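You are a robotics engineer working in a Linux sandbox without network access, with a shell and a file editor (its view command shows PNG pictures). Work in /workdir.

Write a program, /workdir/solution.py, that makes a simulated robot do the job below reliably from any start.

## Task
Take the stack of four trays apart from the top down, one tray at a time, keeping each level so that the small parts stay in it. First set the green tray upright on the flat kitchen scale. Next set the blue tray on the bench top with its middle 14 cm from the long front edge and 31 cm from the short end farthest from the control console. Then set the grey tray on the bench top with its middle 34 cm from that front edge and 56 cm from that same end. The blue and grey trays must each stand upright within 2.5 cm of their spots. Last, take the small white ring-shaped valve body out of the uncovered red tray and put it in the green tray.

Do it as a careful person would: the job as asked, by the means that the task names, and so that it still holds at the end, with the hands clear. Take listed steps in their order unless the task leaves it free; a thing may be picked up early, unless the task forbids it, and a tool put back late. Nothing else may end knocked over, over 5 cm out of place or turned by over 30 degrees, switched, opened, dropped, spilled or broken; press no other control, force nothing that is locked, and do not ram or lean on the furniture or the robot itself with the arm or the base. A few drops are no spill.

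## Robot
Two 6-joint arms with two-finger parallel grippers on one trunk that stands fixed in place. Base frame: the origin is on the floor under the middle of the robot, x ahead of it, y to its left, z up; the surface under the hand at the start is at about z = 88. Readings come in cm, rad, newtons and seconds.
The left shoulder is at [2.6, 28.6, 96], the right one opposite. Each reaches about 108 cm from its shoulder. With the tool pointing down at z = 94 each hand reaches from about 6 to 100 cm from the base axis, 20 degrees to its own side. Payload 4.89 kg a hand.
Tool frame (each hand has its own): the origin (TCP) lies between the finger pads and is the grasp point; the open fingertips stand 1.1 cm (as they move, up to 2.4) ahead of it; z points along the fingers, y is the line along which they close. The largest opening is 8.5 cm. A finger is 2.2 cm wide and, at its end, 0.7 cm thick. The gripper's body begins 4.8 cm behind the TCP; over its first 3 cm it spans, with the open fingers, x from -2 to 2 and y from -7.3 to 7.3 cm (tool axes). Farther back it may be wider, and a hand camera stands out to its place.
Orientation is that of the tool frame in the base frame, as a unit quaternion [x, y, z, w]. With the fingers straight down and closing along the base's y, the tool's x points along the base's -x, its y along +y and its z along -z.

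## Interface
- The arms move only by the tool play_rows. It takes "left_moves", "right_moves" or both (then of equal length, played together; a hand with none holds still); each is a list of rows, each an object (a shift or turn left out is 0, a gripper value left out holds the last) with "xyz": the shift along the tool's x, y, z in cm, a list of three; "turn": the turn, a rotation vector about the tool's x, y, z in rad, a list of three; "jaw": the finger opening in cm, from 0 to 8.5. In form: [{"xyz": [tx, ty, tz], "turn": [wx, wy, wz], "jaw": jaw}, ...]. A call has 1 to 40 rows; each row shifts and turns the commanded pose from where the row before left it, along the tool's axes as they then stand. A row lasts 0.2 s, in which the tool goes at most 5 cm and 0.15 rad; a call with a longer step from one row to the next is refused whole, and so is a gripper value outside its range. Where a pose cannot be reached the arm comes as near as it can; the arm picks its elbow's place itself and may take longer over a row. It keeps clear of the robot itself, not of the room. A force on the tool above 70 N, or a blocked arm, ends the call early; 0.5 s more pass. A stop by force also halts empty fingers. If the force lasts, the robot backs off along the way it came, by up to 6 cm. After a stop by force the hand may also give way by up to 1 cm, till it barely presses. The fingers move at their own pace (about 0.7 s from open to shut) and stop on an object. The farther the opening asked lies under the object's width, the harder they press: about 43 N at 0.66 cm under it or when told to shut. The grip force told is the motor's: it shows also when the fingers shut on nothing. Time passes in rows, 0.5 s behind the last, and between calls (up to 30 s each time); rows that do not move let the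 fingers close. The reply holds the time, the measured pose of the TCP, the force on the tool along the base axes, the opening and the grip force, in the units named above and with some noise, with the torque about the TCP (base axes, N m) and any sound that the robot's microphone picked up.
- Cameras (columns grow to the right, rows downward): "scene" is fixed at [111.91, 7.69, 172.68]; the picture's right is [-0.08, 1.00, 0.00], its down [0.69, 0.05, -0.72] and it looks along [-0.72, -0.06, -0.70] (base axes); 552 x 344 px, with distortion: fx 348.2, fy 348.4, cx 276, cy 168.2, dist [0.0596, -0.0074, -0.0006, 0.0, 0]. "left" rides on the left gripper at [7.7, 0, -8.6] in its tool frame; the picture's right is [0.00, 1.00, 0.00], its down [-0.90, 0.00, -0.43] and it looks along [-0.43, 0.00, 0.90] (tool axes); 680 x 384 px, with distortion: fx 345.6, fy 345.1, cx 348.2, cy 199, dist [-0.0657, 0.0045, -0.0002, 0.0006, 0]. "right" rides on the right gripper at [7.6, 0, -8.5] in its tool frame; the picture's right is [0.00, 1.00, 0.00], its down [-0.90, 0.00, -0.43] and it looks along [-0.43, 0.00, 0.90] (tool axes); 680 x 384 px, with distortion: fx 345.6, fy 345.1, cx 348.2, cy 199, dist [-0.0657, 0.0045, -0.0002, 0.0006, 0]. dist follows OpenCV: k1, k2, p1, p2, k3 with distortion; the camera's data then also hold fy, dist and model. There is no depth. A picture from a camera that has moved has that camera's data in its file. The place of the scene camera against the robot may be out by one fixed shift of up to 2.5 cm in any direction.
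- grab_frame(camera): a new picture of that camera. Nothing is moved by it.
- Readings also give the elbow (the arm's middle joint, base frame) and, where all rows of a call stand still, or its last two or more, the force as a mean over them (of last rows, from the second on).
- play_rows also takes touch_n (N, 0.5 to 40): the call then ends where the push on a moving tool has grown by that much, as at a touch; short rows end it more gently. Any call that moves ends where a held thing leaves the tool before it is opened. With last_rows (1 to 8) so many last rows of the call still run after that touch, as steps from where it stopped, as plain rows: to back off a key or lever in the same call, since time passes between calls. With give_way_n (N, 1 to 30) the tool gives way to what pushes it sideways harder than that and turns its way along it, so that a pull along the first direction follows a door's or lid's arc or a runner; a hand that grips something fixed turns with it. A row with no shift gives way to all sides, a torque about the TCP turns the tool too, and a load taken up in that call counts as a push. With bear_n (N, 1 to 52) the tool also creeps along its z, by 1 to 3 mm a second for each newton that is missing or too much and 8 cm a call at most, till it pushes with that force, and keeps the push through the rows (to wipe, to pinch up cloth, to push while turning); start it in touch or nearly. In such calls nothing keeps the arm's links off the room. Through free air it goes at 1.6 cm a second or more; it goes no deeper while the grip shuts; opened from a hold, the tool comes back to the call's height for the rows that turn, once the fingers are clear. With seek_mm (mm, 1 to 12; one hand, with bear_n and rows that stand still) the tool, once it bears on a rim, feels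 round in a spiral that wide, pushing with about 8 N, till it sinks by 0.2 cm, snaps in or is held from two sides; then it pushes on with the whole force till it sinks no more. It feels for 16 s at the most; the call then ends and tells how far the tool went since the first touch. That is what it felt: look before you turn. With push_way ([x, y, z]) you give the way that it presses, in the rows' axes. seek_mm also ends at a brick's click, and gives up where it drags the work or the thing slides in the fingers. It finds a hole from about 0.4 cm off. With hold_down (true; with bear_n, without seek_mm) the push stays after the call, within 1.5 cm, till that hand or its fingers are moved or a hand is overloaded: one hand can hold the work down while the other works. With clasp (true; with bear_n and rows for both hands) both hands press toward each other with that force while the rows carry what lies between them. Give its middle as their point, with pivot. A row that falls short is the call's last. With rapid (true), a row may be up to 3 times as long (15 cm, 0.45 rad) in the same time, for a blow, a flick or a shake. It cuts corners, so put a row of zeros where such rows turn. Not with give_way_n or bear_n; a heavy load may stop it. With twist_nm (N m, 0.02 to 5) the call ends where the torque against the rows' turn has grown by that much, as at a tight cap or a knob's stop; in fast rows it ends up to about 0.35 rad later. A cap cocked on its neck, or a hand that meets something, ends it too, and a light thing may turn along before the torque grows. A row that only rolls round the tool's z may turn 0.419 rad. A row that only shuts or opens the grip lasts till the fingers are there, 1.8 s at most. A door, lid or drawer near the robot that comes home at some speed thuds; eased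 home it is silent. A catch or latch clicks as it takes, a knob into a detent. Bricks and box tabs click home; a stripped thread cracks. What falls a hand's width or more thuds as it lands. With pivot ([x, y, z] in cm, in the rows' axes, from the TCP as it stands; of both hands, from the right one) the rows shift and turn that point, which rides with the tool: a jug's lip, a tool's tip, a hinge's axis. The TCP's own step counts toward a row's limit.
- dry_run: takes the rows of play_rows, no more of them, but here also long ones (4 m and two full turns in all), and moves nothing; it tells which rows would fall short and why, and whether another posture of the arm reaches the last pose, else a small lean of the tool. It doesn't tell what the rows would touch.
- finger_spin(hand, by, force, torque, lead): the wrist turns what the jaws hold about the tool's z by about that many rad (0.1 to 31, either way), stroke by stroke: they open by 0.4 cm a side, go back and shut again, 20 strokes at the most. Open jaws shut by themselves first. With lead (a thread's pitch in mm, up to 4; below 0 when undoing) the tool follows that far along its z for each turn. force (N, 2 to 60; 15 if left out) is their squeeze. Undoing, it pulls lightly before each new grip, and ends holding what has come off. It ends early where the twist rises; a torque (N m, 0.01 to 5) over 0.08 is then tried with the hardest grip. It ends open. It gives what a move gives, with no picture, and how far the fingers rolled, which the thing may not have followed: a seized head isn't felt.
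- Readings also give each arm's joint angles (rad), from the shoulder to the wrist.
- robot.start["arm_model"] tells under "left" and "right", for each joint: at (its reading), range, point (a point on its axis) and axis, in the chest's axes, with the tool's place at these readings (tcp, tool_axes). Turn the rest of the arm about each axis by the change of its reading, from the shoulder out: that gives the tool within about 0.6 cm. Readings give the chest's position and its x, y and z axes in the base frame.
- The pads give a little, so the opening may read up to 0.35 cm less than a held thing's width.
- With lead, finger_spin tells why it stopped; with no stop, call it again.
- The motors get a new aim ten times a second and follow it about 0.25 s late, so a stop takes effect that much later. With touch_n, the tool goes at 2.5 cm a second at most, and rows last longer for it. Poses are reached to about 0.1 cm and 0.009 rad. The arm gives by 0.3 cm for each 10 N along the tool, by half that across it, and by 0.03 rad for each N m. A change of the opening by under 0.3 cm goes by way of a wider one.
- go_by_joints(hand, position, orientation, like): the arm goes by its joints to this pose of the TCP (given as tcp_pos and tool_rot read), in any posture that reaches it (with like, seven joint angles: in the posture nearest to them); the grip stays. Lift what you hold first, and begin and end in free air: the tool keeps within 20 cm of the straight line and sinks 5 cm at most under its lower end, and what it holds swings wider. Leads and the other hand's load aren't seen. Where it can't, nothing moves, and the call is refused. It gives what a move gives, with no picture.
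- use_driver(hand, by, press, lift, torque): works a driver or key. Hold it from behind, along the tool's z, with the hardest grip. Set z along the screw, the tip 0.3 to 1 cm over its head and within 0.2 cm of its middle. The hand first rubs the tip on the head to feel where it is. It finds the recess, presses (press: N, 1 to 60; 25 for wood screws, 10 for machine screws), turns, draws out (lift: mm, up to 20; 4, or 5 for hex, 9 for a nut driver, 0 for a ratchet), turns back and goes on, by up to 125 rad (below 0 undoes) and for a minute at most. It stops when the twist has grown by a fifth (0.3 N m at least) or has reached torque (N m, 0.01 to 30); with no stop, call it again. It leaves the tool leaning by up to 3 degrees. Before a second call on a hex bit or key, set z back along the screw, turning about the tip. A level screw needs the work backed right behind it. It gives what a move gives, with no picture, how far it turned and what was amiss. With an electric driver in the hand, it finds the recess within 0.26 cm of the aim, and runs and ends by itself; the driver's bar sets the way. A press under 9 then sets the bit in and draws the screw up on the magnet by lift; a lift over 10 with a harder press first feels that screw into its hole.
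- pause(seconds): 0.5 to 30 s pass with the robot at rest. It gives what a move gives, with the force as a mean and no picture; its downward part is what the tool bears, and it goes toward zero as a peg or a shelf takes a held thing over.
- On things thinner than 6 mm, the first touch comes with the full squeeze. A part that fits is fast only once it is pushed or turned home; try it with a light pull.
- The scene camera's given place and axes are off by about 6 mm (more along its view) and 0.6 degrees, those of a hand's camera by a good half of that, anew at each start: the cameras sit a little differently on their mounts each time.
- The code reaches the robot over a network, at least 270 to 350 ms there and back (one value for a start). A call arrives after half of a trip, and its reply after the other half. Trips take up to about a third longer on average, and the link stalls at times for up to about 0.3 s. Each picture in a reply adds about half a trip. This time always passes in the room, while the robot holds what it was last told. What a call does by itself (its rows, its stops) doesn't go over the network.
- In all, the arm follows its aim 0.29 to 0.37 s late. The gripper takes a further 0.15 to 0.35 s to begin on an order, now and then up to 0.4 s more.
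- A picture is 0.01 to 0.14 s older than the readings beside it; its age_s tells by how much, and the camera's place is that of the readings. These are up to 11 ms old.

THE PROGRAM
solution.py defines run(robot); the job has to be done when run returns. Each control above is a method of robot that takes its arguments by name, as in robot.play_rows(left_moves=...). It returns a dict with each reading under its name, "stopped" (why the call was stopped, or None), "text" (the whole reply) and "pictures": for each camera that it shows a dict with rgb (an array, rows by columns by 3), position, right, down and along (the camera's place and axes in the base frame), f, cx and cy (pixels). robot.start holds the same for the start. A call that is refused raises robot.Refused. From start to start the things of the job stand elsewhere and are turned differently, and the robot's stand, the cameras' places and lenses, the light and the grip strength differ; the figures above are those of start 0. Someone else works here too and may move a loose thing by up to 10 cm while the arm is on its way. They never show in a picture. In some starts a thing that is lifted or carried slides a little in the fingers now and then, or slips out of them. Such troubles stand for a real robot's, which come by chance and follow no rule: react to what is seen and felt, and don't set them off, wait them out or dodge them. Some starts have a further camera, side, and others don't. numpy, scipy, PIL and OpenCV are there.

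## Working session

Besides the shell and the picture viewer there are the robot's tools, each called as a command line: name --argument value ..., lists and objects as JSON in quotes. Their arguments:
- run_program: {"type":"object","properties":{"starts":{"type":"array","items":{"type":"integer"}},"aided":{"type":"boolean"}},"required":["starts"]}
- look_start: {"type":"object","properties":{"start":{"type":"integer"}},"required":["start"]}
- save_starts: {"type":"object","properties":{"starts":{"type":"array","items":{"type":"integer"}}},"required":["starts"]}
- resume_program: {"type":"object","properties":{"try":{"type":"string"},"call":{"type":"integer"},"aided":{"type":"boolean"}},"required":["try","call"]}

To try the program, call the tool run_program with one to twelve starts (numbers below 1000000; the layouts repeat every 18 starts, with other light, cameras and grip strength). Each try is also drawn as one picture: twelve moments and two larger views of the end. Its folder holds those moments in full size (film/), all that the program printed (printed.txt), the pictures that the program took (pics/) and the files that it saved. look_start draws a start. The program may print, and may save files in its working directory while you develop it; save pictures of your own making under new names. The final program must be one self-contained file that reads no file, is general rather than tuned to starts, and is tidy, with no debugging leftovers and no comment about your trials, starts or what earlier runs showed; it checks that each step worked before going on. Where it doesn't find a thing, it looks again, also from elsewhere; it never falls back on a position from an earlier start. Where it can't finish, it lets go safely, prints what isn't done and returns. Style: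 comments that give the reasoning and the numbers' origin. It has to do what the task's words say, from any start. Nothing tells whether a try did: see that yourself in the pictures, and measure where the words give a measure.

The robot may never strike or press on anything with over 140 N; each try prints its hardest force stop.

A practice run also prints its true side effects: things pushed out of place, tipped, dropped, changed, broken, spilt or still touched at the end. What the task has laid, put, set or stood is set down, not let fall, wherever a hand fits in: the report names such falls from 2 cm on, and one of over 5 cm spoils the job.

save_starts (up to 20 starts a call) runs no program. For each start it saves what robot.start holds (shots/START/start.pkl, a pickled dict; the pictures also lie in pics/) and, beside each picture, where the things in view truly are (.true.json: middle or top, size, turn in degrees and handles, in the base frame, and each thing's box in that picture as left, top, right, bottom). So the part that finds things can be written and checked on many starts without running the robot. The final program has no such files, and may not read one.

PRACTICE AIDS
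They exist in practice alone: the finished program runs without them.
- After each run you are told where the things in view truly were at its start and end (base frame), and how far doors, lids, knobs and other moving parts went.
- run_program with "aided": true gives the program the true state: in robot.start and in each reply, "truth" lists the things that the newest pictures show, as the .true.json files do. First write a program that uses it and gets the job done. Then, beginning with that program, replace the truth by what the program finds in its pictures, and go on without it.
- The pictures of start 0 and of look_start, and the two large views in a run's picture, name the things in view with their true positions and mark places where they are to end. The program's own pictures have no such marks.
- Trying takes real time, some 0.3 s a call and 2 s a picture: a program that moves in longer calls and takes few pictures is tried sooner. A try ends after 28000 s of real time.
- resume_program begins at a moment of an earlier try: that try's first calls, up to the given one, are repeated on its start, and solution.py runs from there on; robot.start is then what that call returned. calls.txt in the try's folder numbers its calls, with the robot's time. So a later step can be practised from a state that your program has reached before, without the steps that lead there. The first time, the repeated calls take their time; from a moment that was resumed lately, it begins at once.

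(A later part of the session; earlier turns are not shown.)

run_program --starts '[0,1,2,3,5,6]' --aided true

```text
start 0: the program ran to its end; ended at 142 s after 74 calls; force stops 0; side effects: none; picture: runs/005_start0/film.png
truly, at the start (base frame, cm): passed tray middle [41.5, -5.0, 103.5], turned 0.0 degrees; kitchen scale pan top [66.3, 34.0, 89.8], turned -90.0 degrees; housing tray middle [41.5, -5.0, 99.2], turned 0.0 degrees; bench top top [55.0, 30.0, 88.0], turned -90.0 degrees; sample tray middle [41.5, -5.0, 94.7], turned -90.0 degrees; connector housing middle [44.3, -0.2, 98.1], turned -27.0 degrees; connector housing middle [38.5, -0.2, 98.1], turned -2.0 degrees; valve body middle [45.5, -2.0, 94.0], turned -56.0 degrees; connector housing middle [38.5, -10.2, 98.1], turned -9.0 degrees; kitchen scale tare button middle [55.9, 28.5, 89.9], slid to -0.0 (shut 0.0, open 0.2); connector housing middle [44.3, -10.2, 98.1], turned 3.0 degrees; valve body middle [45.5, -8.0, 94.0], turned -39.0 degrees; scrap tray middle [41.5, -5.0, 90.2], turned 0.0 degrees; kitchen scale middle [64.5, 34.0, 88.9], turned -90.0 degrees
truly, at the end (base frame, cm): passed tray middle [66.5, 33.9, 91.8], turned 0.0 degrees; kitchen scale pan top [66.3, 34.0, 89.8], turned -90.0 degrees; housing tray middle [46.9, -34.6, 90.2], turned 0.0 degrees; bench top top [55.0, 30.0, 88.0], turned -90.0 degrees; sample tray middle [67.1, -10.0, 90.2], turned -90.0 degrees; valve body middle [65.9, 34.0, 91.2], turned -90.0 degrees; kitchen scale middle [64.5, 34.0, 88.9], turned -90.0 degrees; kitchen scale tare button middle [55.9, 28.5, 89.9], slid to -0.0 (shut 0.0, open 0.2); seal test button middle [76.5, 52.0, 94.5], slid to -0.0 (shut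 0.0, open 0.4); sealing screw middle [81.7, 58.0, 113.8], turned to 0.0 degrees (shut 0.0, open 1980.0); pressure plate middle [82.0, 58.0, 102.9], slid to 0.0 (shut 0.0, open 5.2); sealing pad middle [82.0, 58.0, 101.8], slid to -0.0 (shut 0.0, open 0.4); connector housing middle [43.9, -34.8, 89.1], turned 8.0 degrees; connector housing middle [43.9, -39.8, 89.1], turned -9.0 degrees; connector housing middle [43.9, -29.8, 89.1], turned -2.0 degrees; connector housing middle [49.7, -34.8, 89.1], turned -15.0 degrees
truly, parts that move: kitchen scale tare button slides from 0 (shut) to 2 (open) mm: -0 at the start, -0 to -0 on the way, -0 at the end; sealing screw turns from 0 (shut) to 1980 (open) degrees: 0 at the start, 0 to 0 on the way, 0 at the end; seal test button slides from 0 (shut) to 4 (open) mm: -0 at the start, -0 to -0 on the way, -0 at the end; pressure plate slides from 0 (shut) to 52 (open) mm: 0 at the start, 0 to 0 on the way, 0 at the end; sealing pad slides from 0 (shut) to 4 (open) mm: -0 at the start, -0 to -0 on the way, -0 at the end
.0, 0.001, 0.0] F [-0.1, -0.4, 0.6] M [-0.02, 0.0, -0.01] w 8.52 0.0 None [] 116.4
   TRUE valve body [41.5, -5.0, 89.4] -90.0 0
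   TRUE valve body [62.6, -13.0, 89.5] -73.0 0
   TRUE valve body [71.1, -6.9, 89.5] -56.0 0
   TRUE valve body [71.1, -12.9, 89.5] -39.0 0
   TRUE scrap tray [41.5, -5.0, 90.2] 0.0 0
left -> [41.5 -5.  99.4] at [41.55, -4.53, 99.31] [0.003, 1.0, 0.0, -0.001] F [0.3, -0.2, 0.6] M [0.02, -0.03, -0.02] w 4.52 0.0 None [] 118.8
left -> [41.5 -5.  90.8] at [41.55, -5.07, 90.89] [-0.002, 1.0, 0.0, 0.0] F [0.4, 0.5, 1.4] M [-0.03, 0.0, 0.01] w 4.52 0.1 None [] 123.8
left jaw 0 [41.53, -5.08, 90.88] F [0.8, -0.2, 0.6] M [0.0, 0.02, 0.01] w 2.59 43.3 None 125.4
left -> [ 41.5  -5.  100.4] at [41.56, -5.19, 100.37] [0.003, 1.0, -0.002, 0.0] F [0.1, -0.5, -0.1] M [0.0, 0.02, 0.01] w 2.59 42.5 None [] 127.4
   TRUE valve body [41.5, -5.2, 99.0] -90.0 0
   TRUE valve body [62.6, -13.0, 89.5] -73.0 0
   TRUE valve body [71.1, -6.9, 89.5] -56.0 0
   TRUE valve body [71.1, -12.9, 89.5] -39.0 0
left -> [66.3 34.  98.8] at [66.31, 34.17, 98.9] [-0.001, 1.0, 0.001, -0.001] F [0.5, -1.2, 0.4] M [0.0, -0.01, 0.0] w 2.53 42.8 None [] 132.2
   TRUE valve body [66.3, 34.2, 98.1] -90.0 0
   TRUE valve body [71.1, -6.9, 89.5] -56.0 0
left -> [66.3 34.  91.8] at [66.13, 34.0, 92.46] [-0.001, 1.0, 0.0, -0.001] F [0.7, -0.4, 1.4] M [-0.01, -0.01, -0.02] w 2.53 42.4 stopped in row 15 (left hand): the force on the tool changed by as much as was asked; the commanded pose now lies on the row's line, as far along as the tool got [] 137.0
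left jaw 4.5 [66.13, 34.0, 92.47] F [-0.2, 0.4, 0.3] M [0.0, -0.02, -0.01] w 4.58 0.0 None 138.6
left -> [ 66.3  34.  113.8] at [66.26, 34.0, 113.83] [-0.001, 1.0, 0.001, 0.002] F [-0.1, -0.8, -0.4] M [-0.06, 0.01, -0.04] w 4.58 0.0 None [] 141.2
   TRUE valve body [65.9, 34.0, 91.2] -90.0 0
   TRUE passed tray [66.5, 33.9, 91.8] 0.0 0
end
.
.
.
.
.
.
.
.
.
.
.
.
.
.
.
.
.
.
.
.
.
.
.
.
.
.
.
.
.
.
.
.
.
.
.
.
.
.
.
.
.
.
.
.
.
.
.
.
.
.
.
.
.
.
.
.
.
.
.
.
.
.
.
.
.
.
.
.
.
.
.
.
.
.
.
.
.
.
.
.
.
.
.
.
.
.
.
.
.
.
.
.
.
.
.
.
.
.
.
.
.
.
.
.
.
.
.
.
.
.
.
.
.
.
.
.
.
.
.
.
.
.
.
.
.
.
.
.
.
.
.
.
.
.
.
.
.
.
.
.
.
.
.
.
.
.
.
.
.
.
.
.
.
.
.
.
.
.
.
.
.
.
.
.
.
.
.
.
.
.
.
.
.
.
.
.
.
.
.
.
.
.
.
.
.
.
.
.
.
.
.
.
.
.
.
.
.
.
.
.
.
.
.
.
.
.
.
.
.
.
.
.
.
.
.
.
.
.
.
.
.
.
.
.
.
.
.
.
.
.
.
.
.
.
.
.
.
.
.
.
.
.
.
.
.
.
.
.
.
.
.
.
.
.
.
.
.
.
.
.
.
.
.
.
.
.
.
.
.
.
.
.
.
.
.
.
.
.
.
.
.
.
.
.
.
.
.
.
.
.
.
.
.
.
.
.
.
.
.
.

start 1: the program ran to its end; ended at 139 s after 74 calls; force stops 0; side effects: none; picture: runs/005_start1/film.png
truly, at the start (base frame, cm): passed tray middle [43.8, -5.0, 103.5], turned 0.0 degrees; kitchen scale pan top [68.6, 34.0, 89.8], turned -90.0 degrees; housing tray middle [43.8, -5.0, 99.2], turned 0.0 degrees; bench top top [60.0, 30.0, 88.0], turned -90.0 degrees; sample tray middle [43.8, -5.0, 94.7], turned -90.0 degrees; connector housing middle [40.8, -10.2, 98.1], turned -9.0 degrees; connector housing middle [46.6, -10.2, 98.1], turned 3.0 degrees; connector housing middle [40.8, -0.2, 98.1], turned -2.0 degrees; connector housing middle [46.6, -0.2, 98.1], turned -27.0 degrees; valve body middle [47.8, -8.0, 94.0], turned -39.0 degrees; valve body middle [47.8, -2.0, 94.0], turned -56.0 degrees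; scrap tray middle [43.8, -5.0, 90.2], turned 0.0 degrees
truly, at the end (base frame, cm): passed tray middle [68.8, 34.1, 91.8], turned 0.0 degrees; kitchen scale pan top [68.6, 34.0, 89.8], turned -90.0 degrees; housing tray middle [52.0, -34.9, 90.2], turned 0.0 degrees; bench top top [60.0, 30.0, 88.0], turned -90.0 degrees; sample tray middle [72.0, -9.9, 90.2], turned -90.0 degrees; valve body middle [68.6, 34.0, 91.2], turned -90.0 degrees; kitchen scale middle [66.8, 34.0, 88.9], turned -90.0 degrees; kitchen scale tare button middle [58.2, 28.5, 89.9], slid to -0.0 (shut 0.0, open 0.2); seal test button middle [81.5, 52.0, 94.5], slid to -0.0 (shut 0.0, open 0.4); sealing screw middle [86.7, 58.0, 113.8], turned to 0.0 degrees (shut 0.0, open 1980.0); pressure plate middle [87.0, 58.0, 102.9], slid to 0.0 (shut 0.0, open 5.2); sealing pad middle [87.0, 58.0, 101.8], slid to -0.0 (shut 0.0, open 0.4); connector housing middle [49.1, -35.1, 89.1], turned 8.0 degrees; connector housing middle [49.1, -30.1, 89.1], turned -2.0 degrees; connector housing middle [49.1, -40.1, 89.1], turned -9.0 degrees; connector housing middle [54.9, -35.1, 89.1], turned -15.0 degrees
truly, parts that move: kitchen scale tare button slides from 0 (shut) to 2 (open) mm: -0 at the start, -0 to -0 on the way, -0 at the end; sealing screw turns from 0 (shut) to 1980 (open) degrees: 0 at the start, 0 to 0 on the way, 0 at the end; seal test button slides from 0 (shut) to 4 (open) mm: -0 at the start, -0 to -0 on the way, -0 at the end; pressure plate slides from 0 (shut) to 52 (open) mm: 0 at the start, 0 to 0 on the way, 0 at the end; sealing pad slides from 0 (shut) to 4 (open) mm: -0 at the start, -0 to -0 on the way, -0 at the end; right press button slides from 0 (shut) to 4 (open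) mm: -0 at the start, -0 to -0 on the way, -0 at the end
, 1.0, 0.0, -0.001] F [0.0, 0.3, -0.2] M [0.02, 0.0, 0.0] w 8.53 0.0 None [] 114.3
   TRUE valve body [43.8, -5.0, 89.4] -90.0 0
   TRUE valve body [67.5, -12.9, 89.5] -73.0 0
   TRUE valve body [76.0, -6.9, 89.5] -56.0 0
   TRUE valve body [76.0, -12.9, 89.5] -39.0 0
   TRUE scrap tray [43.8, -5.0, 90.2] 0.0 0
left -> [43.8 -5.  99.4] at [43.87, -5.01, 99.34] [-0.001, 1.0, -0.001, 0.001] F [-0.5, -0.3, -0.5] M [-0.03, -0.02, 0.0] w 4.51 0.0 None [] 116.6
left -> [43.8 -5.  90.8] at [43.82, -5.06, 90.79] [-0.001, 1.0, -0.002, 0.001] F [-0.2, 0.1, 0.4] M [0.02, 0.03, 0.03] w 4.51 0.1 None [] 121.5
left jaw 0 [43.82, -5.06, 90.8] F [0.0, 0.1, 0.1] M [-0.02, 0.0, 0.0] w 2.57 27.2 None 123.0
left -> [ 43.8  -5.  100.4] at [43.88, -5.09, 100.4] [0.003, 1.0, 0.003, -0.001] F [-1.2, 0.4, 0.3] M [-0.03, -0.02, 0.01] w 2.57 26.4 None [] 125.0
   TRUE valve body [43.9, -5.1, 99.1] -90.0 0
   TRUE valve body [67.5, -12.9, 89.5] -73.0 0
   TRUE valve body [76.0, -6.9, 89.5] -56.0 0
   TRUE valve body [76.0, -12.9, 89.5] -39.0 0
left -> [68.6 34.  98.8] at [68.61, 34.02, 98.86] [0.0, 1.0, 0.001, -0.002] F [-0.2, -0.2, 0.3] M [0.05, 0.04, 0.0] w 2.57 27.2 None [] 129.7
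   TRUE valve body [68.6, 34.0, 97.5] -90.0 1
   TRUE valve body [76.0, -6.9, 89.5] -56.0 0
left -> [68.6 34.  91.8] at [68.61, 34.01, 92.56] [0.0, 1.0, 0.0, 0.003] F [-0.1, 0.3, 2.5] M [0.01, 0.03, 0.02] w 2.57 26.1 stopped in row 15 (left hand): the force on the tool changed by as much as was asked; the commanded pose now lies on the row's line, as far along as the tool got [] 134.1
left jaw 4.5 [68.6, 34.01, 92.56] F [-0.1, -1.0, 0.6] M [0.02, 0.02, 0.0] w 4.48 0.0 None 135.7
left -> [ 68.6  34.  113.8] at [68.45, 34.04, 113.83] [0.0, 1.0, -0.001, 0.003] F [-0.2, -0.3, -0.1] M [0.01, 0.0, -0.01] w 4.48 0.1 None [] 138.2
   TRUE valve body [68.6, 34.0, 91.2] -90.0 0
   TRUE passed tray [68.8, 34.1, 91.8] 0.0 0
end
.
.
.
.
.
.
.
.
.
.
.
.
.
.
.
.
.
.
.
.
.
.
.
.
.
.
.
.
.
.
.
.
.
.
.
.
.
.
.
.
.
.
.
.
.
.
.
.
.
.
.
.
.
.
.
.
.
.
.
.
.
.
.
.
.
.
.
.
.
.
.
.
.
.
.
.
.
.
.
.
.
.
.
.
.
.
.
.
.
.
.
.
.
.
.
.
.
.
.
.
.
.
.
.
.
.
.
.
.
.
.
.
.
.
.
.
.
.
.
.
.
.
.
.
.
.
.
.
.
.
.
.
.
.
.
.
.
.
.
.
.
.
.
.
.
.
.
.
.
.
.
.
.
.
.
.
.
.
.
.
.
.
.
.
.
.
.
.
.
.
.
.
.
.
.
.
.
.
.
.
.
.
.
.
.
.
.
.
.
.
.
.
.
.
.
.
.
.
.
.
.
.
.
.
.
.
.
.
.
.
.
.
.
.
.
.
.
.
.
.
.
.
.
.
.
.
.
.
.
.
.
.
.
.
.
.
.
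.
.
.
.
.
.
.
.
.
.
.
.
.
.
.
.
.
.
.
.
.
.
.
.
.
.
.
.
.
.
.
.
.
.
.
.
.
.
.
.
.
.
.
.
.
.
.
.
.
.
.
.
.
.
.
.
.
.
.
.
.
.
.

start 2: the program ran to its end; ended at 145 s after 74 calls; force stops 0; side effects: none; picture: runs/005_start2/film.png
truly, at the start (base frame, cm): passed tray middle [52.0, -4.2, 103.5], turned 0.0 degrees; kitchen scale pan top [76.8, 34.8, 89.8], turned -90.0 degrees; housing tray middle [52.0, -4.2, 99.2], turned 0.0 degrees; bench top top [60.0, 35.0, 88.0], turned -90.0 degrees; sample tray middle [52.0, -4.2, 94.7], turned -90.0 degrees; connector housing middle [49.0, 0.6, 98.1], turned -2.0 degrees; connector housing middle [49.0, -9.4, 98.1], turned -9.0 degrees; connector housing middle [54.8, 0.6, 98.1], turned -27.0 degrees; connector housing middle [54.8, -9.4, 98.1], turned 3.0 degrees; valve body middle [47.5, -7.2, 94.0], turned -73.0 degrees; valve body middle [56.0, -1.2, 94.0], turned -56.0 degrees; valve body middle [56.0, -7.2, 94.0], turned -39.0 degrees
truly, at the end (base frame, cm): passed tray middle [77.0, 34.8, 91.8], turned 0.0 degrees; kitchen scale pan top [76.8, 34.8, 89.8], turned -90.0 degrees; housing tray middle [51.9, -30.0, 90.2], turned 0.0 degrees; bench top top [60.0, 35.0, 88.0], turned -90.0 degrees; sample tray middle [72.0, -5.1, 90.2], turned -90.0 degrees; valve body middle [76.9, 34.9, 91.2], turned -90.0 degrees; kitchen scale middle [75.0, 34.8, 88.9], turned -90.0 degrees; kitchen scale tare button middle [66.4, 29.3, 89.9], slid to -0.0 (shut 0.0, open 0.2); seal test button middle [81.5, 57.0, 94.5], slid to -0.0 (shut 0.0, open 0.4); sealing screw middle [86.7, 63.0, 113.8], turned to 0.0 degrees (shut 0.0, open 1980.0); pressure plate middle [87.0, 63.0, 102.9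], slid to 0.0 (shut 0.0, open 5.2); sealing pad middle [87.0, 63.0, 101.8], slid to -0.0 (shut 0.0, open 0.4); connector housing middle [48.9, -35.3, 89.1], turned -9.0 degrees; connector housing middle [48.9, -30.3, 89.1], turned 8.0 degrees; connector housing middle [48.9, -25.3, 89.1], turned -1.0 degrees; connector housing middle [54.8, -35.2, 89.1], turned 4.0 degrees
truly, parts that move: kitchen scale tare button slides from 0 (shut) to 2 (open) mm: -0 at the start, -0 to -0 on the way, -0 at the end; sealing screw turns from 0 (shut) to 1980 (open) degrees: 0 at the start, 0 to 0 on the way, 0 at the end; seal test button slides from 0 (shut) to 4 (open) mm: -0 at the start, -0 to -0 on the way, -0 at the end; pressure plate slides from 0 (shut) to 52 (open) mm: 0 at the start, 0 to 0 on the way, 0 at the end; sealing pad slides from 0 (shut) to 4 (open) mm: -0 at the start, -0 to -0 on the way, -0 at the end
.4] -90.0 0
   TRUE valve body [67.5, -8.1, 89.5] -73.0 0
   TRUE valve body [76.0, -2.1, 89.5] -56.0 0
   TRUE valve body [76.0, -8.1, 89.5] -39.0 0
   TRUE scrap tray [52.0, -4.2, 90.2] 0.0 0
left -> [52.  -4.2 99.4] at [52.11, -4.37, 99.53] [0.003, 1.0, 0.001, 0.0] F [0.0, 0.0, 0.1] M [-0.01, 0.0, 0.0] w 4.54 0.2 None [] 122.0
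left -> [52.  -4.2 90.8] at [51.9, -4.19, 90.76] [0.0, 1.0, -0.001, -0.003] F [0.7, -0.3, 0.0] M [0.01, -0.01, 0.01] w 4.54 0.0 None [] 127.1
left jaw 0 [51.9, -4.19, 90.78] F [-0.6, 0.0, -0.7] M [-0.01, 0.02, 0.01] w 2.58 20.4 None 129.4
left -> [ 52.   -4.2 100.4] at [52.0, -4.25, 100.38] [0.0, 1.0, 0.002, 0.002] F [-1.0, -0.4, -0.5] M [-0.01, 0.01, -0.05] w 2.58 19.8 None [] 131.5
   TRUE valve body [52.1, -4.3, 99.0] -90.0 1
   TRUE valve body [67.5, -8.1, 89.5] -73.0 0
   TRUE valve body [76.0, -2.1, 89.5] -56.0 0
   TRUE valve body [76.0, -8.1, 89.5] -39.0 0
left -> [76.8 34.8 98.8] at [76.72, 34.83, 98.75] [0.0, 1.0, 0.0, 0.0] F [0.2, -0.6, 0.9] M [0.0, 0.01, 0.01] w 2.58 19.9 None [] 136.2
   TRUE valve body [76.8, 34.8, 97.4] -90.0 1
   TRUE valve body [76.0, -2.1, 89.5] -56.0 0
   TRUE valve body [76.0, -8.1, 89.5] -39.0 0
   TRUE valve body [67.5, -8.1, 89.5] -73.0 0
left -> [76.8 34.8 91.8] at [76.76, 34.93, 92.55] [0.0, 1.0, 0.0, 0.0] F [-0.2, -0.2, 1.4] M [0.0, 0.04, -0.02] w 2.58 19.7 stopped in row 14 (left hand): the force on the tool changed by as much as was asked; the commanded pose now lies on the row's line, as far along as the tool got [] 140.4
left jaw 4.5 [76.76, 34.92, 92.55] F [1.8, -0.1, -1.0] M [-0.01, 0.05, -0.02] w 4.49 0.1 None 141.9
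left -> [ 76.8  34.8 113.8] at [76.66, 34.89, 113.72] [0.0, 1.0, 0.0, 0.0] F [1.1, -0.5, 0.7] M [-0.02, 0.01, 0.02] w 4.49 0.1 None [] 144.5
   TRUE valve body [76.9, 34.9, 91.2] -90.0 0
   TRUE valve body [76.0, -2.1, 89.5] -56.0 0
   TRUE passed tray [77.0, 34.8, 91.8] 0.0 0
end
.
.
.
.
.
.
.
.
.
.
.
.
.
.
.
.
.
.
.
.
.
.
.
.
.
.
.
.
.
.
.
.
.
.
.
.
.
.
.
.
.
.
.
.
.
.
.
.
.
.
.
.
.
.
.
.
.
.
.
.
.
.
.
.
.
.
.
.
.
.
.
.
.
.
.
.
.
.
.
.
.
.
.
.
.
.
.
.
.
.
.
.
.
.
.
.
.
.
.
.
.
.
.
.
.
.
.
.
.
.
.
.
.
.
.
.
.
.
.
.
.
.
.
.
.
.
.
.
.
.
.
.
.
.
.
.
.
.
.
.
.
.
.
.
.
.
.
.
.
.
.
.
.
.
.
.
.
.
.
.
.
.
.
.
.
.
.
.
.
.
.
.
.
.
.
.
.
.
.
.
.
.
.
.
.
.
.
.
.
.
.
.
.
.
.
.
.
.
.
.
.
.
.
.
.
.
.
.
.
.
.
.
.
.
.
.
.
.
.
.
.
.
.
.
.
.
.
.
.
.
.
.
.
.
.
.
.
.
.
.
.
.
.
.
.
.
.
.
.
.
.
.
.
.
.
.
.
.
.
.
.
.
.
.
.
.
.
.
.
.
.
.
.
.
.
.
.
.
.
.
.
.
.
.
.
.
.
.
.
.
.
.
.
.
.
.
.
.
.
.

start 3: the program ran to its end; ended at 140 s after 74 calls; force stops 0; side effects: none; picture: runs/005_start3/film.png
truly, at the start (base frame, cm): passed tray middle [52.0, 1.3, 103.5], turned 0.0 degrees; kitchen scale pan top [76.8, 40.3, 89.8], turned -90.0 degrees; housing tray middle [52.0, 1.3, 99.2], turned 0.0 degrees; bench top top [60.0, 40.0, 88.0], turned -90.0 degrees; sample tray middle [52.0, 1.3, 94.7], turned -90.0 degrees; connector housing middle [49.0, 6.1, 98.1], turned -2.0 degrees; connector housing middle [54.8, 6.1, 98.1], turned -27.0 degrees; connector housing middle [49.0, -3.9, 98.1], turned -9.0 degrees; connector housing middle [54.8, -3.9, 98.1], turned 3.0 degrees; valve body middle [56.0, 4.3, 94.0], turned -56.0 degrees; valve body middle [56.0, -1.7, 94.0], turned -39.0 degrees; scrap tray middle [52.0, 1.3, 90.2], turned 0.0 degrees
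truly, at the end (base frame, cm): passed tray middle [77.1, 40.4, 91.8], turned 0.0 degrees; kitchen scale pan top [76.8, 40.3, 89.8], turned -90.0 degrees; housing tray middle [52.0, -25.2, 90.2], turned 0.0 degrees; bench top top [60.0, 40.0, 88.0], turned -90.0 degrees; sample tray middle [71.9, -0.1, 90.2], turned -90.0 degrees; valve body middle [76.8, 40.2, 91.2], turned -90.0 degrees; kitchen scale middle [75.0, 40.3, 88.9], turned -90.0 degrees; kitchen scale tare button middle [66.4, 34.8, 89.9], slid to -0.0 (shut 0.0, open 0.2); sealing screw middle [86.7, 68.0, 113.8], turned to 0.0 degrees (shut 0.0, open 1980.0); seal test button middle [81.5, 62.0, 94.5], slid to -0.0 (shut 0.0, open 0.4); pressure plate middle [87.0, 68.0, 102.9], slid to 0.0 (shut 0.0, open 5.2); sealing pad middle [87.0, 68.0, 101.8], slid to -0.0 (shut 0.0, open 0.4); connector housing middle [49.0, -30.4, 89.1], turned -9.0 degrees; connector housing middle [49.0, -25.4, 89.1], turned 8.0 degrees; connector housing middle [54.8, -30.4, 89.1], turned 3.0 degrees; connector housing middle [49.0, -20.4, 89.1], turned -2.0 degrees
truly, parts that move: kitchen scale tare button slides from 0 (shut) to 2 (open) mm: -0 at the start, -0 to -0 on the way, -0 at the end; sealing screw turns from 0 (shut) to 1980 (open) degrees: 0 at the start, 0 to 0 on the way, 0 at the end; seal test button slides from 0 (shut) to 4 (open) mm: -0 at the start, -0 to -0 on the way, -0 at the end; pressure plate slides from 0 (shut) to 52 (open) mm: 0 at the start, 0 to 0 on the way, 0 at the end; sealing pad slides from 0 (shut) to 4 (open) mm: -0 at the start, -0 to -0 on the way, -0 at the end

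   TRUE valve body [52.0, 1.3, 89.4] -90.0 0
   TRUE valve body [67.4, -3.1, 89.5] -73.0 0
   TRUE valve body [75.9, 2.8, 89.5] -56.0 0
   TRUE valve body [75.9, -3.2, 89.5] -39.0 0
   TRUE scrap tray [52.0, 1.3, 90.2] 0.0 0
left -> [52.   1.3 99.4] at [52.02, 1.43, 99.63] [0.001, 1.0, -0.002, 0.004] F [0.2, 0.4, 0.4] M [0.01, -0.02, 0.03] w 4.5 0.0 None [] 116.2
left -> [52.   1.3 90.8] at [52.06, 1.37, 90.92] [-0.003, 1.0, 0.001, -0.001] F [0.6, 0.8, 0.2] M [0.06, 0.02, -0.02] w 4.5 0.1 None [] 121.2
left jaw 0 [52.06, 1.37, 90.93] F [0.5, 0.4, -1.2] M [0.01, 0.03, 0.0] w 2.55 26.7 None 123.5
left -> [ 52.    1.3 100.4] at [52.02, 1.5, 100.47] [0.001, 1.0, -0.004, -0.002] F [-0.1, 0.3, 0.4] M [0.03, 0.01, 0.02] w 2.55 27.1 None [] 125.5
   TRUE valve body [51.9, 1.5, 99.0] -90.0 0
   TRUE valve body [67.4, -3.1, 89.5] -73.0 0
   TRUE valve body [75.9, 2.8, 89.5] -56.0 0
   TRUE valve body [75.9, -3.2, 89.5] -39.0 0
left -> [76.8 40.3 98.8] at [76.71, 40.38, 98.85] [0.001, 1.0, 0.001, 0.002] F [0.5, 0.4, 0.3] M [-0.01, -0.03, 0.0] w 2.55 26.8 None [] 130.3
   TRUE valve body [76.6, 40.4, 97.4] -90.0 0
   TRUE valve body [75.9, 2.8, 89.5] -56.0 0
   TRUE valve body [75.9, -3.2, 89.5] -39.0 0
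left -> [76.8 40.3 91.8] at [76.89, 40.17, 92.72] [-0.003, 1.0, 0.0, -0.004] F [0.5, -0.4, 0.7] M [0.01, -0.05, -0.03] w 2.55 27.7 stopped in row 15 (left hand): the force on the tool changed by as much as was asked; the commanded pose now lies on the row's line, as far along as the tool got [] 134.7
left jaw 4.5 [76.89, 40.18, 92.73] F [0.4, -0.1, 0.0] M [0.01, -0.03, 0.02] w 4.48 0.2 None 136.4
left -> [ 76.8  40.3 113.8] at [76.59, 40.09, 113.92] [0.001, 1.0, 0.001, 0.001] F [0.0, 0.3, -0.3] M [-0.01, -0.02, 0.01] w 4.48 0.0 None [] 139.1
   TRUE valve body [76.8, 40.2, 91.2] -90.0 0
   TRUE valve body [75.9, 2.8, 89.5] -56.0 0
   TRUE passed tray [77.1, 40.4, 91.8] 0.0 0
end
.
.
.
.
.
.
.
.
.
.
.
.
.
.
.
.
.
.
.
.
.
.
.
.
.
.
.
.
.
.
.
.
.
.
.
.
.
.
.
.
.
.
.
.
.
.
.
.
.
.
.
.
.
.
.
.
.
.
.
.
.
.
.
.
.
.
.
.
.
.
.
.
.
.
.
.
.
.
.
.
.
.
.
.
.
.
.
.
.
.
.
.
.
.
.
.
.
.
.
.
.
.
.
.
.
.
.
.
.
.
.
.
.
.
.
.
.
.
.
.
.
.
.
.
.
.
.
.
.
.
.
.
.
.
.
.
.
.
.
.
.
.
.
.
.
.
.
.
.
.
.
.
.
.
.
.
.
.
.
.
.
.
.
.
.
.
.
.
.
.
.
.
.
.
.
.
.
.
.
.
.
.
.
.
.
.
.
.
.
.
.
.
.
.
.
.
.
.
.
.
.
.
.
.
.
.
.
.
.
.
.
.
.
.
.
.
.
.
.
.
.
.
.
.
.
.
.
.
.
.
.
.
.
.
.
.
.
.
.
.
.
.
.
.
.
.
.
.
.
.
.
.
.
.
.
.
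.
.
.
.
.
.
.
.
.
.
.
.
.
.
.
.
.
.
.
.
.
.
.
.
.
.
.
.
.
.
.
.
.
.
.
.
.
.
.
.
.
.
.
.

start 5: the program ran to its end; ended at 134 s after 74 calls; force stops 0; side effects: none; picture: runs/005_start5/film.png
truly, at the start (base frame, cm): passed tray middle [42.0, 10.7, 103.5], turned 0.0 degrees; kitchen scale pan top [66.8, 49.7, 89.8], turned -90.0 degrees; housing tray middle [42.0, 10.7, 99.2], turned 0.0 degrees; bench top top [50.0, 40.0, 88.0], turned -90.0 degrees; sample tray middle [42.0, 10.7, 94.7], turned -90.0 degrees; valve body middle [42.0, 10.7, 89.4], turned -90.0 degrees; connector housing middle [39.0, 10.5, 98.1], turned 8.0 degrees; connector housing middle [39.0, 5.5, 98.1], turned -9.0 degrees; connector housing middle [44.8, 5.5, 98.1], turned 3.0 degrees; connector housing middle [44.8, 10.5, 98.1], turned -15.0 degrees; valve body middle [46.0, 13.7, 94.0], turned -56.0 degrees; valve body middle [46.0, 7.7, 94.0], turned -39.0 degrees; scrap tray middle [42.0, 10.7, 90.2], turned 0.0 degrees
truly, at the end (base frame, cm): passed tray middle [67.2, 49.5, 91.8], turned 0.0 degrees; kitchen scale pan top [66.8, 49.7, 89.8], turned -90.0 degrees; housing tray middle [42.3, -25.2, 90.2], turned 0.0 degrees; bench top top [50.0, 40.0, 88.0], turned -90.0 degrees; sample tray middle [62.0, 0.0, 90.2], turned -90.0 degrees; valve body middle [66.8, 49.7, 91.2], turned -90.0 degrees; sealing screw middle [76.7, 68.0, 113.8], turned to 0.0 degrees (shut 0.0, open 1980.0); seal test button middle [71.5, 62.0, 94.5], slid to -0.0 (shut 0.0, open 0.4); pressure plate middle [77.0, 68.0, 102.9], slid to 0.0 (shut 0.0, open 5.2); sealing pad middle [77.0, 68.0, 101.8], slid to -0.0 (shut 0.0, open 0.4); kitchen scale middle [65.0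, 49.7, 88.9], turned -90.0 degrees; kitchen scale tare button middle [56.4, 44.2, 89.9], slid to -0.0 (shut 0.0, open 0.2); connector housing middle [39.2, -30.4, 89.1], turned -9.0 degrees; connector housing middle [45.0, -30.4, 89.1], turned 3.0 degrees; connector housing middle [39.3, -25.4, 89.1], turned 7.0 degrees; connector housing middle [45.1, -25.4, 89.1], turned -15.0 degrees
truly, parts that move: sealing screw turns from 0 (shut) to 1980 (open) degrees: 0 at the start, 0 to 0 on the way, 0 at the end; pressure plate slides from 0 (shut) to 52 (open) mm: 0 at the start, 0 to 0 on the way, 0 at the end; sealing pad slides from 0 (shut) to 4 (open) mm: -0 at the start, -0 to -0 on the way, -0 at the end; seal test button slides from 0 (shut) to 4 (open) mm: -0 at the start, -0 to -0 on the way, -0 at the end; kitchen scale tare button slides from 0 (shut) to 2 (open) mm: -0 at the start, -0 to -0 on the way, -0 at the end; right press button slides from 0 (shut) to 4 (open) mm: -0 at the start, -0 to -0 on the way, -0 at the end
 42.   10.7 112. ] at [42.34, 10.71, 112.0] [0.001, 1.0, 0.002, 0.0] F [0.2, 0.8, -0.4] M [0.0, 0.01, 0.02] w 8.51 0.0 None [] 109.6
   TRUE valve body [42.0, 10.7, 89.4] -90.0 0
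   TRUE valve body [57.5, -3.0, 89.5] -73.0 0
   TRUE valve body [66.0, 3.0, 89.5] -56.0 0
   TRUE valve body [66.0, -3.1, 89.5] -39.0 0
   TRUE scrap tray [42.0, 10.7, 90.2] 0.0 0
left -> [42.  10.7 99.4] at [41.7, 10.69, 99.53] [0.001, 1.0, 0.0, 0.0] F [-0.3, 0.0, 0.0] M [-0.03, 0.0, -0.02] w 4.52 0.0 None [] 111.8
left -> [42.  10.7 90.8] at [41.93, 10.52, 90.73] [0.001, 1.0, 0.0, 0.0] F [0.0, 0.4, 0.2] M [-0.03, 0.0, 0.01] w 4.52 0.1 None [] 116.6
left jaw 0 [41.92, 10.52, 90.73] F [0.2, 0.0, -0.4] M [-0.04, 0.0, -0.02] w 2.55 36.3 None 118.7
left -> [ 42.   10.7 100.4] at [41.98, 10.86, 100.38] [0.002, 1.0, -0.001, 0.002] F [-0.5, -0.2, -0.5] M [0.0, 0.01, -0.02] w 2.54 36.3 None [] 120.6
   TRUE valve body [42.1, 10.8, 99.1] -90.0 1
   TRUE valve body [57.5, -3.0, 89.5] -73.0 0
   TRUE valve body [66.0, 3.0, 89.5] -56.0 0
   TRUE valve body [66.0, -3.1, 89.5] -39.0 0
left -> [66.8 49.7 98.8] at [66.96, 49.68, 98.84] [0.002, 1.0, -0.002, 0.002] F [-0.2, 0.3, -0.6] M [-0.03, -0.03, 0.0] w 2.54 35.9 None [] 125.1
   TRUE valve body [67.0, 49.6, 97.6] -90.0 1
left -> [66.8 49.7 91.8] at [66.76, 49.66, 92.53] [-0.003, 1.0, 0.001, -0.003] F [-1.1, 0.4, 1.2] M [-0.03, 0.01, -0.03] w 2.54 36.1 stopped in row 15 (left hand): the force on the tool changed by as much as was asked; the commanded pose now lies on the row's line, as far along as the tool got [] 129.3
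left jaw 4.5 [66.76, 49.66, 92.53] F [0.0, -0.8, -0.9] M [-0.02, 0.02, 0.02] w 4.45 0.2 None 130.8
left -> [ 66.8  49.7 113.8] at [66.65, 49.72, 113.9] [0.003, 1.0, 0.002, -0.001] F [-0.5, -0.5, 0.4] M [0.0, 0.0, 0.01] w 4.45 0.0 None [] 133.3
   TRUE valve body [66.8, 49.7, 91.2] -90.0 0
   TRUE passed tray [67.2, 49.5, 91.8] 0.0 0
end
.
.
.
.
.
.
.
.
.
.
.
.
.
.
.
.
.
.
.
.
.
.
.
.
.
.
.
.
.
.
.
.
.
.
.
.
.
.
.
.
.
.
.
.
.
.
.
.
.
.
.
.
.
.
.
.
.
.
.
.
.
.
.
.
.
.
.
.
.
.
.
.
.
.
.
.
.
.
.
.
.
.
.
.
.
.
.
.
.
.
.
.
.
.
.
.
.
.
.
.
.
.
.
.
.
.
.
.
.
.
.
.
.
.
.
.
.
.
.
.
.
.
.
.
.
.
.
.
.
.
.
.
.
.
.
.
.
.
.
.
.
.
.
.
.
.
.
.
.
.
.
.
.
.
.
.
.
.
.
.
.
.
.
.
.
.
.
.
.
.
.
.
.
.
.
.
.
.
.
.
.
.
.
.
.
.
.
.
.
.
.
.
.
.
.
.
.
.
.
.
.
.
.
.
.
.
.
.
.
.
.
.
.
.
.
.
.
.
.
.
.
.
.
.
.
.
.
.
.
.
.
.
.
.
.
.
.
.
.
.
.
.
.
.
.
.
.
.
.
.
.
.
.
.
.
.
.
.
.
.
.
.
.
.
.
.
.
.
.
.
.
.
.
.
.
.
.
.
.
.
.
.
.
.
.
.
.
.
.
.
.
.
.
.
.
.
.
.
.
.

start 6: the program ran to its end; ended at 141 s after 74 calls; force stops 0; side effects: none; picture: runs/005_start6/film.png
truly, at the start (base frame, cm): passed tray middle [47.0, 5.9, 103.5], turned 0.0 degrees; kitchen scale pan top [71.8, 44.9, 89.8], turned -90.0 degrees; housing tray middle [47.0, 5.9, 99.2], turned 0.0 degrees; bench top top [55.0, 35.0, 88.0], turned -90.0 degrees; sample tray middle [47.0, 5.9, 94.7], turned -90.0 degrees; valve body middle [47.0, 5.9, 89.4], turned -90.0 degrees; connector housing middle [44.0, 0.7, 98.1], turned -9.0 degrees; connector housing middle [49.8, 0.7, 98.1], turned 3.0 degrees; connector housing middle [44.0, 5.7, 98.1], turned 8.0 degrees; connector housing middle [49.8, 10.7, 98.1], turned -27.0 degrees; connector housing middle [49.8, 5.7, 98.1], turned -15.0 degrees; connector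 housing middle [44.0, 10.7, 98.1], turned -2.0 degrees; valve body middle [51.0, 2.9, 94.0], turned -39.0 degrees; valve body middle [51.0, 8.9, 94.0], turned -56.0 degrees; kitchen scale tare button middle [61.4, 39.4, 89.9], slid to -0.0 (shut 0.0, open 0.2); scrap tray middle [47.0, 5.9, 90.2], turned 0.0 degrees
truly, at the end (base frame, cm): passed tray middle [72.1, 44.9, 91.8], turned 0.0 degrees; kitchen scale pan top [71.8, 44.9, 89.8], turned -90.0 degrees; housing tray middle [47.0, -30.1, 90.2], turned 0.0 degrees; bench top top [55.0, 35.0, 88.0], turned -90.0 degrees; sample tray middle [66.9, -4.9, 90.2], turned -90.0 degrees; valve body middle [71.8, 44.9, 91.2], turned -90.0 degrees; sealing screw middle [81.7, 63.0, 113.8], turned to 0.0 degrees (shut 0.0, open 1980.0); seal test button middle [76.5, 57.0, 94.5], slid to -0.0 (shut 0.0, open 0.4); pressure plate middle [82.0, 63.0, 102.9], slid to 0.0 (shut 0.0, open 5.2); sealing pad middle [82.0, 63.0, 101.8], slid to -0.0 (shut 0.0, open 0.4); kitchen scale middle [70.0, 44.9, 88.9], turned -90.0 degrees; kitchen scale tare button middle [61.4, 39.4, 89.9], slid to -0.0 (shut 0.0, open 0.2); connector housing middle [44.0, -35.3, 89.1], turned -9.0 degrees; connector housing middle [44.0, -30.3, 89.1], turned 8.0 degrees; connector housing middle [49.8, -35.3, 89.1], turned 3.0 degrees; connector housing middle [44.1, -25.3, 89.1], turned -2.0 degrees
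truly, parts that move: kitchen scale tare button slides from 0 (shut) to 2 (open) mm: -0 at the start, -0 to -0 on the way, -0 at the end; sealing screw turns from 0 (shut) to 1980 (open) degrees: 0 at the start, 0 to 0 on the way, 0 at the end; pressure plate slides from 0 (shut) to 52 (open) mm: 0 at the start, 0 to 0 on the way, 0 at the end; sealing pad slides from 0 (shut) to 4 (open) mm: -0 at the start, -0 to -0 on the way, -0 at the end; seal test button slides from 0 (shut) to 4 (open) mm: -0 at the start, -0 to -0 on the way, -0 at the end; right press button slides from 0 (shut) to 4 (open) mm: -0 at the start, -0 to -0 on the way, -0 at the end; press ram slides from 0 (shut) to 60 (open) mm: -0 at the start, -0 to -0 on the way, -0 at the end
    5.9 112. ] at [46.96, 5.8, 111.94] [0.002, 1.0, 0.001, -0.001] F [0.0, -0.3, -0.3] M [-0.01, 0.03, 0.0] w 8.53 0.1 None [] 115.5
   TRUE valve body [47.0, 5.9, 89.4] -90.0 0
   TRUE valve body [62.4, -7.8, 89.5] -73.0 0
   TRUE valve body [70.9, -1.8, 89.5] -56.0 0
   TRUE valve body [70.9, -7.8, 89.5] -39.0 0
   TRUE scrap tray [47.0, 5.9, 90.2] 0.0 0
left -> [47.   5.9 99.4] at [47.1, 5.95, 99.56] [-0.003, 1.0, 0.001, 0.001] F [-0.5, -0.7, -0.3] M [0.01, -0.02, 0.01] w 4.52 0.2 None [] 117.7
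left -> [47.   5.9 90.8] at [47.03, 5.84, 90.79] [0.001, 1.0, -0.002, 0.0] F [0.5, 0.3, -0.9] M [0.0, 0.0, -0.01] w 4.52 0.1 None [] 122.7
left jaw 0 [47.02, 5.84, 90.79] F [1.1, 0.0, -0.9] M [0.01, -0.01, 0.02] w 2.56 33.4 None 124.8
left -> [ 47.    5.9 100.4] at [46.92, 5.96, 100.39] [0.001, 1.0, 0.001, 0.002] F [-0.6, -0.1, 0.1] M [-0.01, 0.02, 0.03] w 2.56 33.6 None [] 126.8
   TRUE valve body [46.9, 5.9, 99.1] -90.0 1
   TRUE valve body [62.4, -7.8, 89.5] -73.0 0
   TRUE valve body [70.9, -1.8, 89.5] -56.0 0
   TRUE valve body [70.9, -7.8, 89.5] -39.0 0
left -> [71.8 44.9 98.8] at [71.72, 44.97, 98.58] [-0.003, 1.0, -0.001, 0.0] F [0.1, -0.4, -0.7] M [0.03, 0.0, 0.02] w 2.53 34.6 None [] 131.4
   TRUE valve body [71.7, 44.9, 97.6] -90.0 0
left -> [71.8 44.9 91.8] at [71.78, 44.94, 92.48] [0.002, 1.0, -0.001, 0.0] F [-0.4, -0.9, 0.7] M [0.06, -0.01, 0.01] w 2.53 33.6 stopped in row 14 (left hand): the force on the tool changed by as much as was asked; the commanded pose now lies on the row's line, as far along as the tool got [] 135.7
left jaw 4.5 [71.77, 44.94, 92.48] F [-0.2, 0.6, 0.5] M [-0.02, 0.02, -0.01] w 4.55 0.1 None 137.5
left -> [ 71.8  44.9 113.8] at [71.97, 44.84, 113.72] [-0.003, 1.0, 0.001, -0.002] F [0.2, 0.5, 0.3] M [0.02, -0.05, 0.0] w 4.55 0.0 None [] 140.0
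   TRUE valve body [71.8, 44.9, 91.2] -90.0 0
   TRUE passed tray [72.1, 44.9, 91.8] 0.0 0
end
.
.
.
.
.
.
.
.
.
.
.
.
.
.
.
.
.
.
.
.
.
.
.
.
.
.
.
.
.
.
.
.
.
.
.
.
.
.
.
.
.
.
.
.
.
.
.
.
.
.
.
.
.
.
.
.
.
.
.
.
.
.
.
.
.
.
.
.
.
.
.
.
.
.
.
.
.
.
.
.
.
.
.
.
.
.
.
.
.
.
.
.
.
.
.
.
.
.
.
.
.
.
.
.
.
.
.
.
.
.
.
.
.
.
.
.
.
.
.
.
.
.
.
.
.
.
.
.
.
.
.
.
.
.
.
.
.
.
.
.
.
.
.
.
.
.
.
.
.
.
.
.
.
.
.
.
.
.
.
.
.
.
.
.
.
.
.
.
.
.
.
.
.
.
.
.
.
.
.
.
.
.
.
.
.
.
.
.
.
.
.
.
.
.
.
.
.
.
.
.
.
.
.
.
.
.
.
.
.
.
.
.
.
.
.
.
.
.
.
.
.
.
.
.
.
.
.
.
.
.
.
.
.
.
.
.
.
.
.
.
.
.
.
.
.
.
.
.
.
.
.
.
.
.
.
.
.
.
.
.
.
.
.
.
.
.
.
.
.
.
.
.
.
.
.
.
.
.
.
.
.
.
.
.
.
.
.
.
.
.
.
.
.
.
.
.
.
.
.
.
```

```bash
cd /workdir; for s in 0 1 2 3 5 6; do echo == $s; grep -E "TRUE (passed|housing|sample)|stopped" runs/005_start$s/printed.txt | grep -v "changed by as much" | sed 's/   TRUE //; s/ tray//' | cut -c1-120 | uniq | sed 's/passed/g/;s/housing/b/;s/sample/y/' | tr '\n' ';' | tr -d ' ' | sed 's/\]/] /g'; echo; grep "jaw 0" runs/005_start$s/printed.txt | sed 's/.* w //' | tr '\n' ';'; echo; done
```

```text
== 0
g[41.5,-5.0,103.5] 0.00;g[41.3,-5.0,103.5] 0.00;g[41.5,-5.1,105.2] 0.00;g[41.1,15.0,105.6] 0.00;g[67.0,34.0,94.1] 0.00;g[67.0,34.0,94.0] 0.00;g[66.6,33.9,91.8] 0.00;g[66.5,33.9,91.8] 0.00;b[41.5,-5.0,99.2] 0.00;b[41.4,-4.6,101.3] 0.00;b[41.3,-26.9,101.2] 0.00;b[47.2,-34.6,93.1] 0.00;b[47.1,-34.7,93.1] 0.00;b[46.9,-34.7,90.3] 0.00;b[46.9,-34.6,90.2] 0.00;y[41.5,-5.0,94.7] -90.00;y[41.5,-5.1,94.7] -90.00;y[41.7,-4.9,96.7] -90.01;y[59.7,-4.9,96.8] -90.00;y[67.8,-10.3,93.4] -90.00;y[67.7,-10.3,93.3] -90.00;y[67.1,-9.9,90.3] -90.00;y[67.1,-10.0,90.2] -90.00;g[66.5,33.9,91.8] 0.00;
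0.3 38.0 None 21.6;0.27 37.9 None 59.8;0.26 38.3 None 92.2;2.59 43.3 None 125.4;
== 1
g[43.8,-5.0,103.5] 0.00;g[43.8,-5.0,105.4] 0.00;g[43.8,-5.0,105.4] 0.01;g[43.8,15.0,105.5] 0.00;g[69.0,34.0,94.8] 0.00;g[68.8,34.1,91.8] 0.00;b[43.8,-5.0,99.2] 0.00;b[43.8,-5.0,101.2] 0.00;b[43.8,-26.9,101.2] 0.00;b[51.9,-35.0,93.1] 0.01;b[52.0,-34.9,90.2] 0.00;y[43.8,-5.0,94.7] -90.00;y[43.7,-5.0,96.7] -90.00;y[43.8,-5.0,96.7] -90.00;y[61.7,-4.9,96.7] -90.01;y[71.9,-10.0,93.1] -90.01;y[72.0,-9.9,90.2] -90.00;g[68.8,34.1,91.8] 0.00;
0.28 22.7 None 21.4;0.29 22.6 None 59.3;0.28 21.5 None 90.9;2.57 27.2 None 123.0;
== 2
g[52.0,-4.2,103.5] 0.00;g[51.9,-4.2,103.5] 0.00;g[52.0,-4.3,105.4] 0.01;g[51.9,15.8,105.4] 0.01;g[77.1,34.8,94.8] 0.01;g[77.0,34.8,94.8] 0.01;g[77.0,34.8,91.8] 0.00;b[52.0,-4.2,99.2] 0.00;b[52.1,-4.2,99.2] 0.00;b[51.9,-4.2,101.1] 0.01;b[51.9,-26.1,101.2] 0.00;b[52.1,-29.9,93.1] 0.01;b[51.9,-30.0,90.2] 0.00;y[52.0,-4.2,94.7] -90.00;y[51.9,-4.2,96.5] -90.01;y[70.1,-4.1,96.5] -90.00;y[72.0,-5.0,93.0] -90.01;y[72.0,-5.1,90.3] -90.00;y[72.0,-5.1,90.2] -90.00;g[77.0,34.8,91.8] 0.00;
0.28 15.8 None 22.0;0.29 15.7 None 60.9;0.3 15.9 None 93.6;2.58 20.4 None 129.4;
== 3
g[52.0,1.3,103.5] 0.00;g[52.0,1.0,105.3] 0.01;g[51.9,21.3,105.4] 0.00;g[77.0,40.5,94.2] 0.00;g[76.9,40.4,94.2] 0.00;g[77.1,40.5,91.8] 0.00;g[77.1,40.4,91.8] 0.00;b[52.0,1.3,99.2] 0.00;b[51.9,1.4,101.4] 0.00;b[51.9,1.4,101.3] 0.00;b[52.1,-20.6,101.3] 0.00;b[51.9,-25.0,93.3] 0.00;b[51.9,-25.0,93.3] 0.01;b[51.9,-25.1,90.3] 0.00;b[52.0,-25.2,90.2] 0.00;y[52.0,1.3,94.7] -90.00;y[51.8,1.5,96.7] -90.00;y[51.7,1.6,96.7] -90.00;y[69.9,1.4,96.3] -90.00;y[71.7,-0.2,92.9] -90.00;y[71.9,-0.2,90.3] -90.00;y[71.9,-0.1,90.2] -90.00;g[77.1,40.4,91.8] 0.00;
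0.29 22.0 None 21.4;0.28 22.3 None 59.4;0.26 22.3 None 90.7;2.55 26.7 None 123.5;
== 5
g[42.0,10.7,103.5] 0.00;g[42.1,10.7,103.5] 0.00;g[42.0,10.6,105.2] 0.00;g[42.1,30.7,105.2] 0.00;g[67.1,49.5,94.8] 0.00;g[67.1,49.5,91.8] 0.00;b[42.0,10.7,99.2] 0.00;b[41.9,10.7,99.2] 0.00;b[41.9,10.6,101.0] 0.00;b[41.9,-11.4,100.2] 0.00;b[42.0,-25.1,92.5] 0.01;b[42.2,-25.1,90.2] 0.00;b[42.3,-25.2,90.2] 0.00;y[42.0,10.7,94.7] -90.00;y[42.0,10.8,94.7] -90.00;y[41.9,10.8,96.8] -90.00;y[59.9,10.6,96.5] -90.00;y[61.7,0.1,92.9] -90.00;y[62.1,0.0,90.3] -90.00;y[62.0,0.0,90.2] -90.00;g[67.2,49.5,91.8] 0.00;
0.27 31.2 None 20.8;0.27 30.9 None 57.7;0.31 31.3 None 87.7;2.55 36.3 None 118.7;
== 6
g[47.0,5.9,103.5] 0.00;g[47.0,5.9,105.7] 0.00;g[46.8,25.8,105.4] 0.00;g[72.2,44.8,94.7] 0.00;g[72.1,44.8,91.8] 0.00;b[47.0,5.9,99.2] 0.00;b[46.9,5.9,99.2] 0.00;b[47.0,5.7,101.2] 0.00;b[46.9,-16.3,101.0] 0.00;b[47.0,-30.2,92.8] 0.00;b[47.0,-30.1,90.2] 0.00;y[47.0,5.9,94.7] -90.00;y[47.0,5.9,94.8] -90.00;y[47.0,5.8,96.9] -90.00;y[65.1,5.8,96.8] -90.00;y[67.0,-5.0,93.4] -90.00;y[66.9,-4.9,90.2] -90.00;g[72.1,44.9,91.8] 0.00;
0.27 29.6 None 20.7;0.26 29.2 None 60.8;0.26 29.2 None 92.3;2.56 33.4 None 124.8;
```

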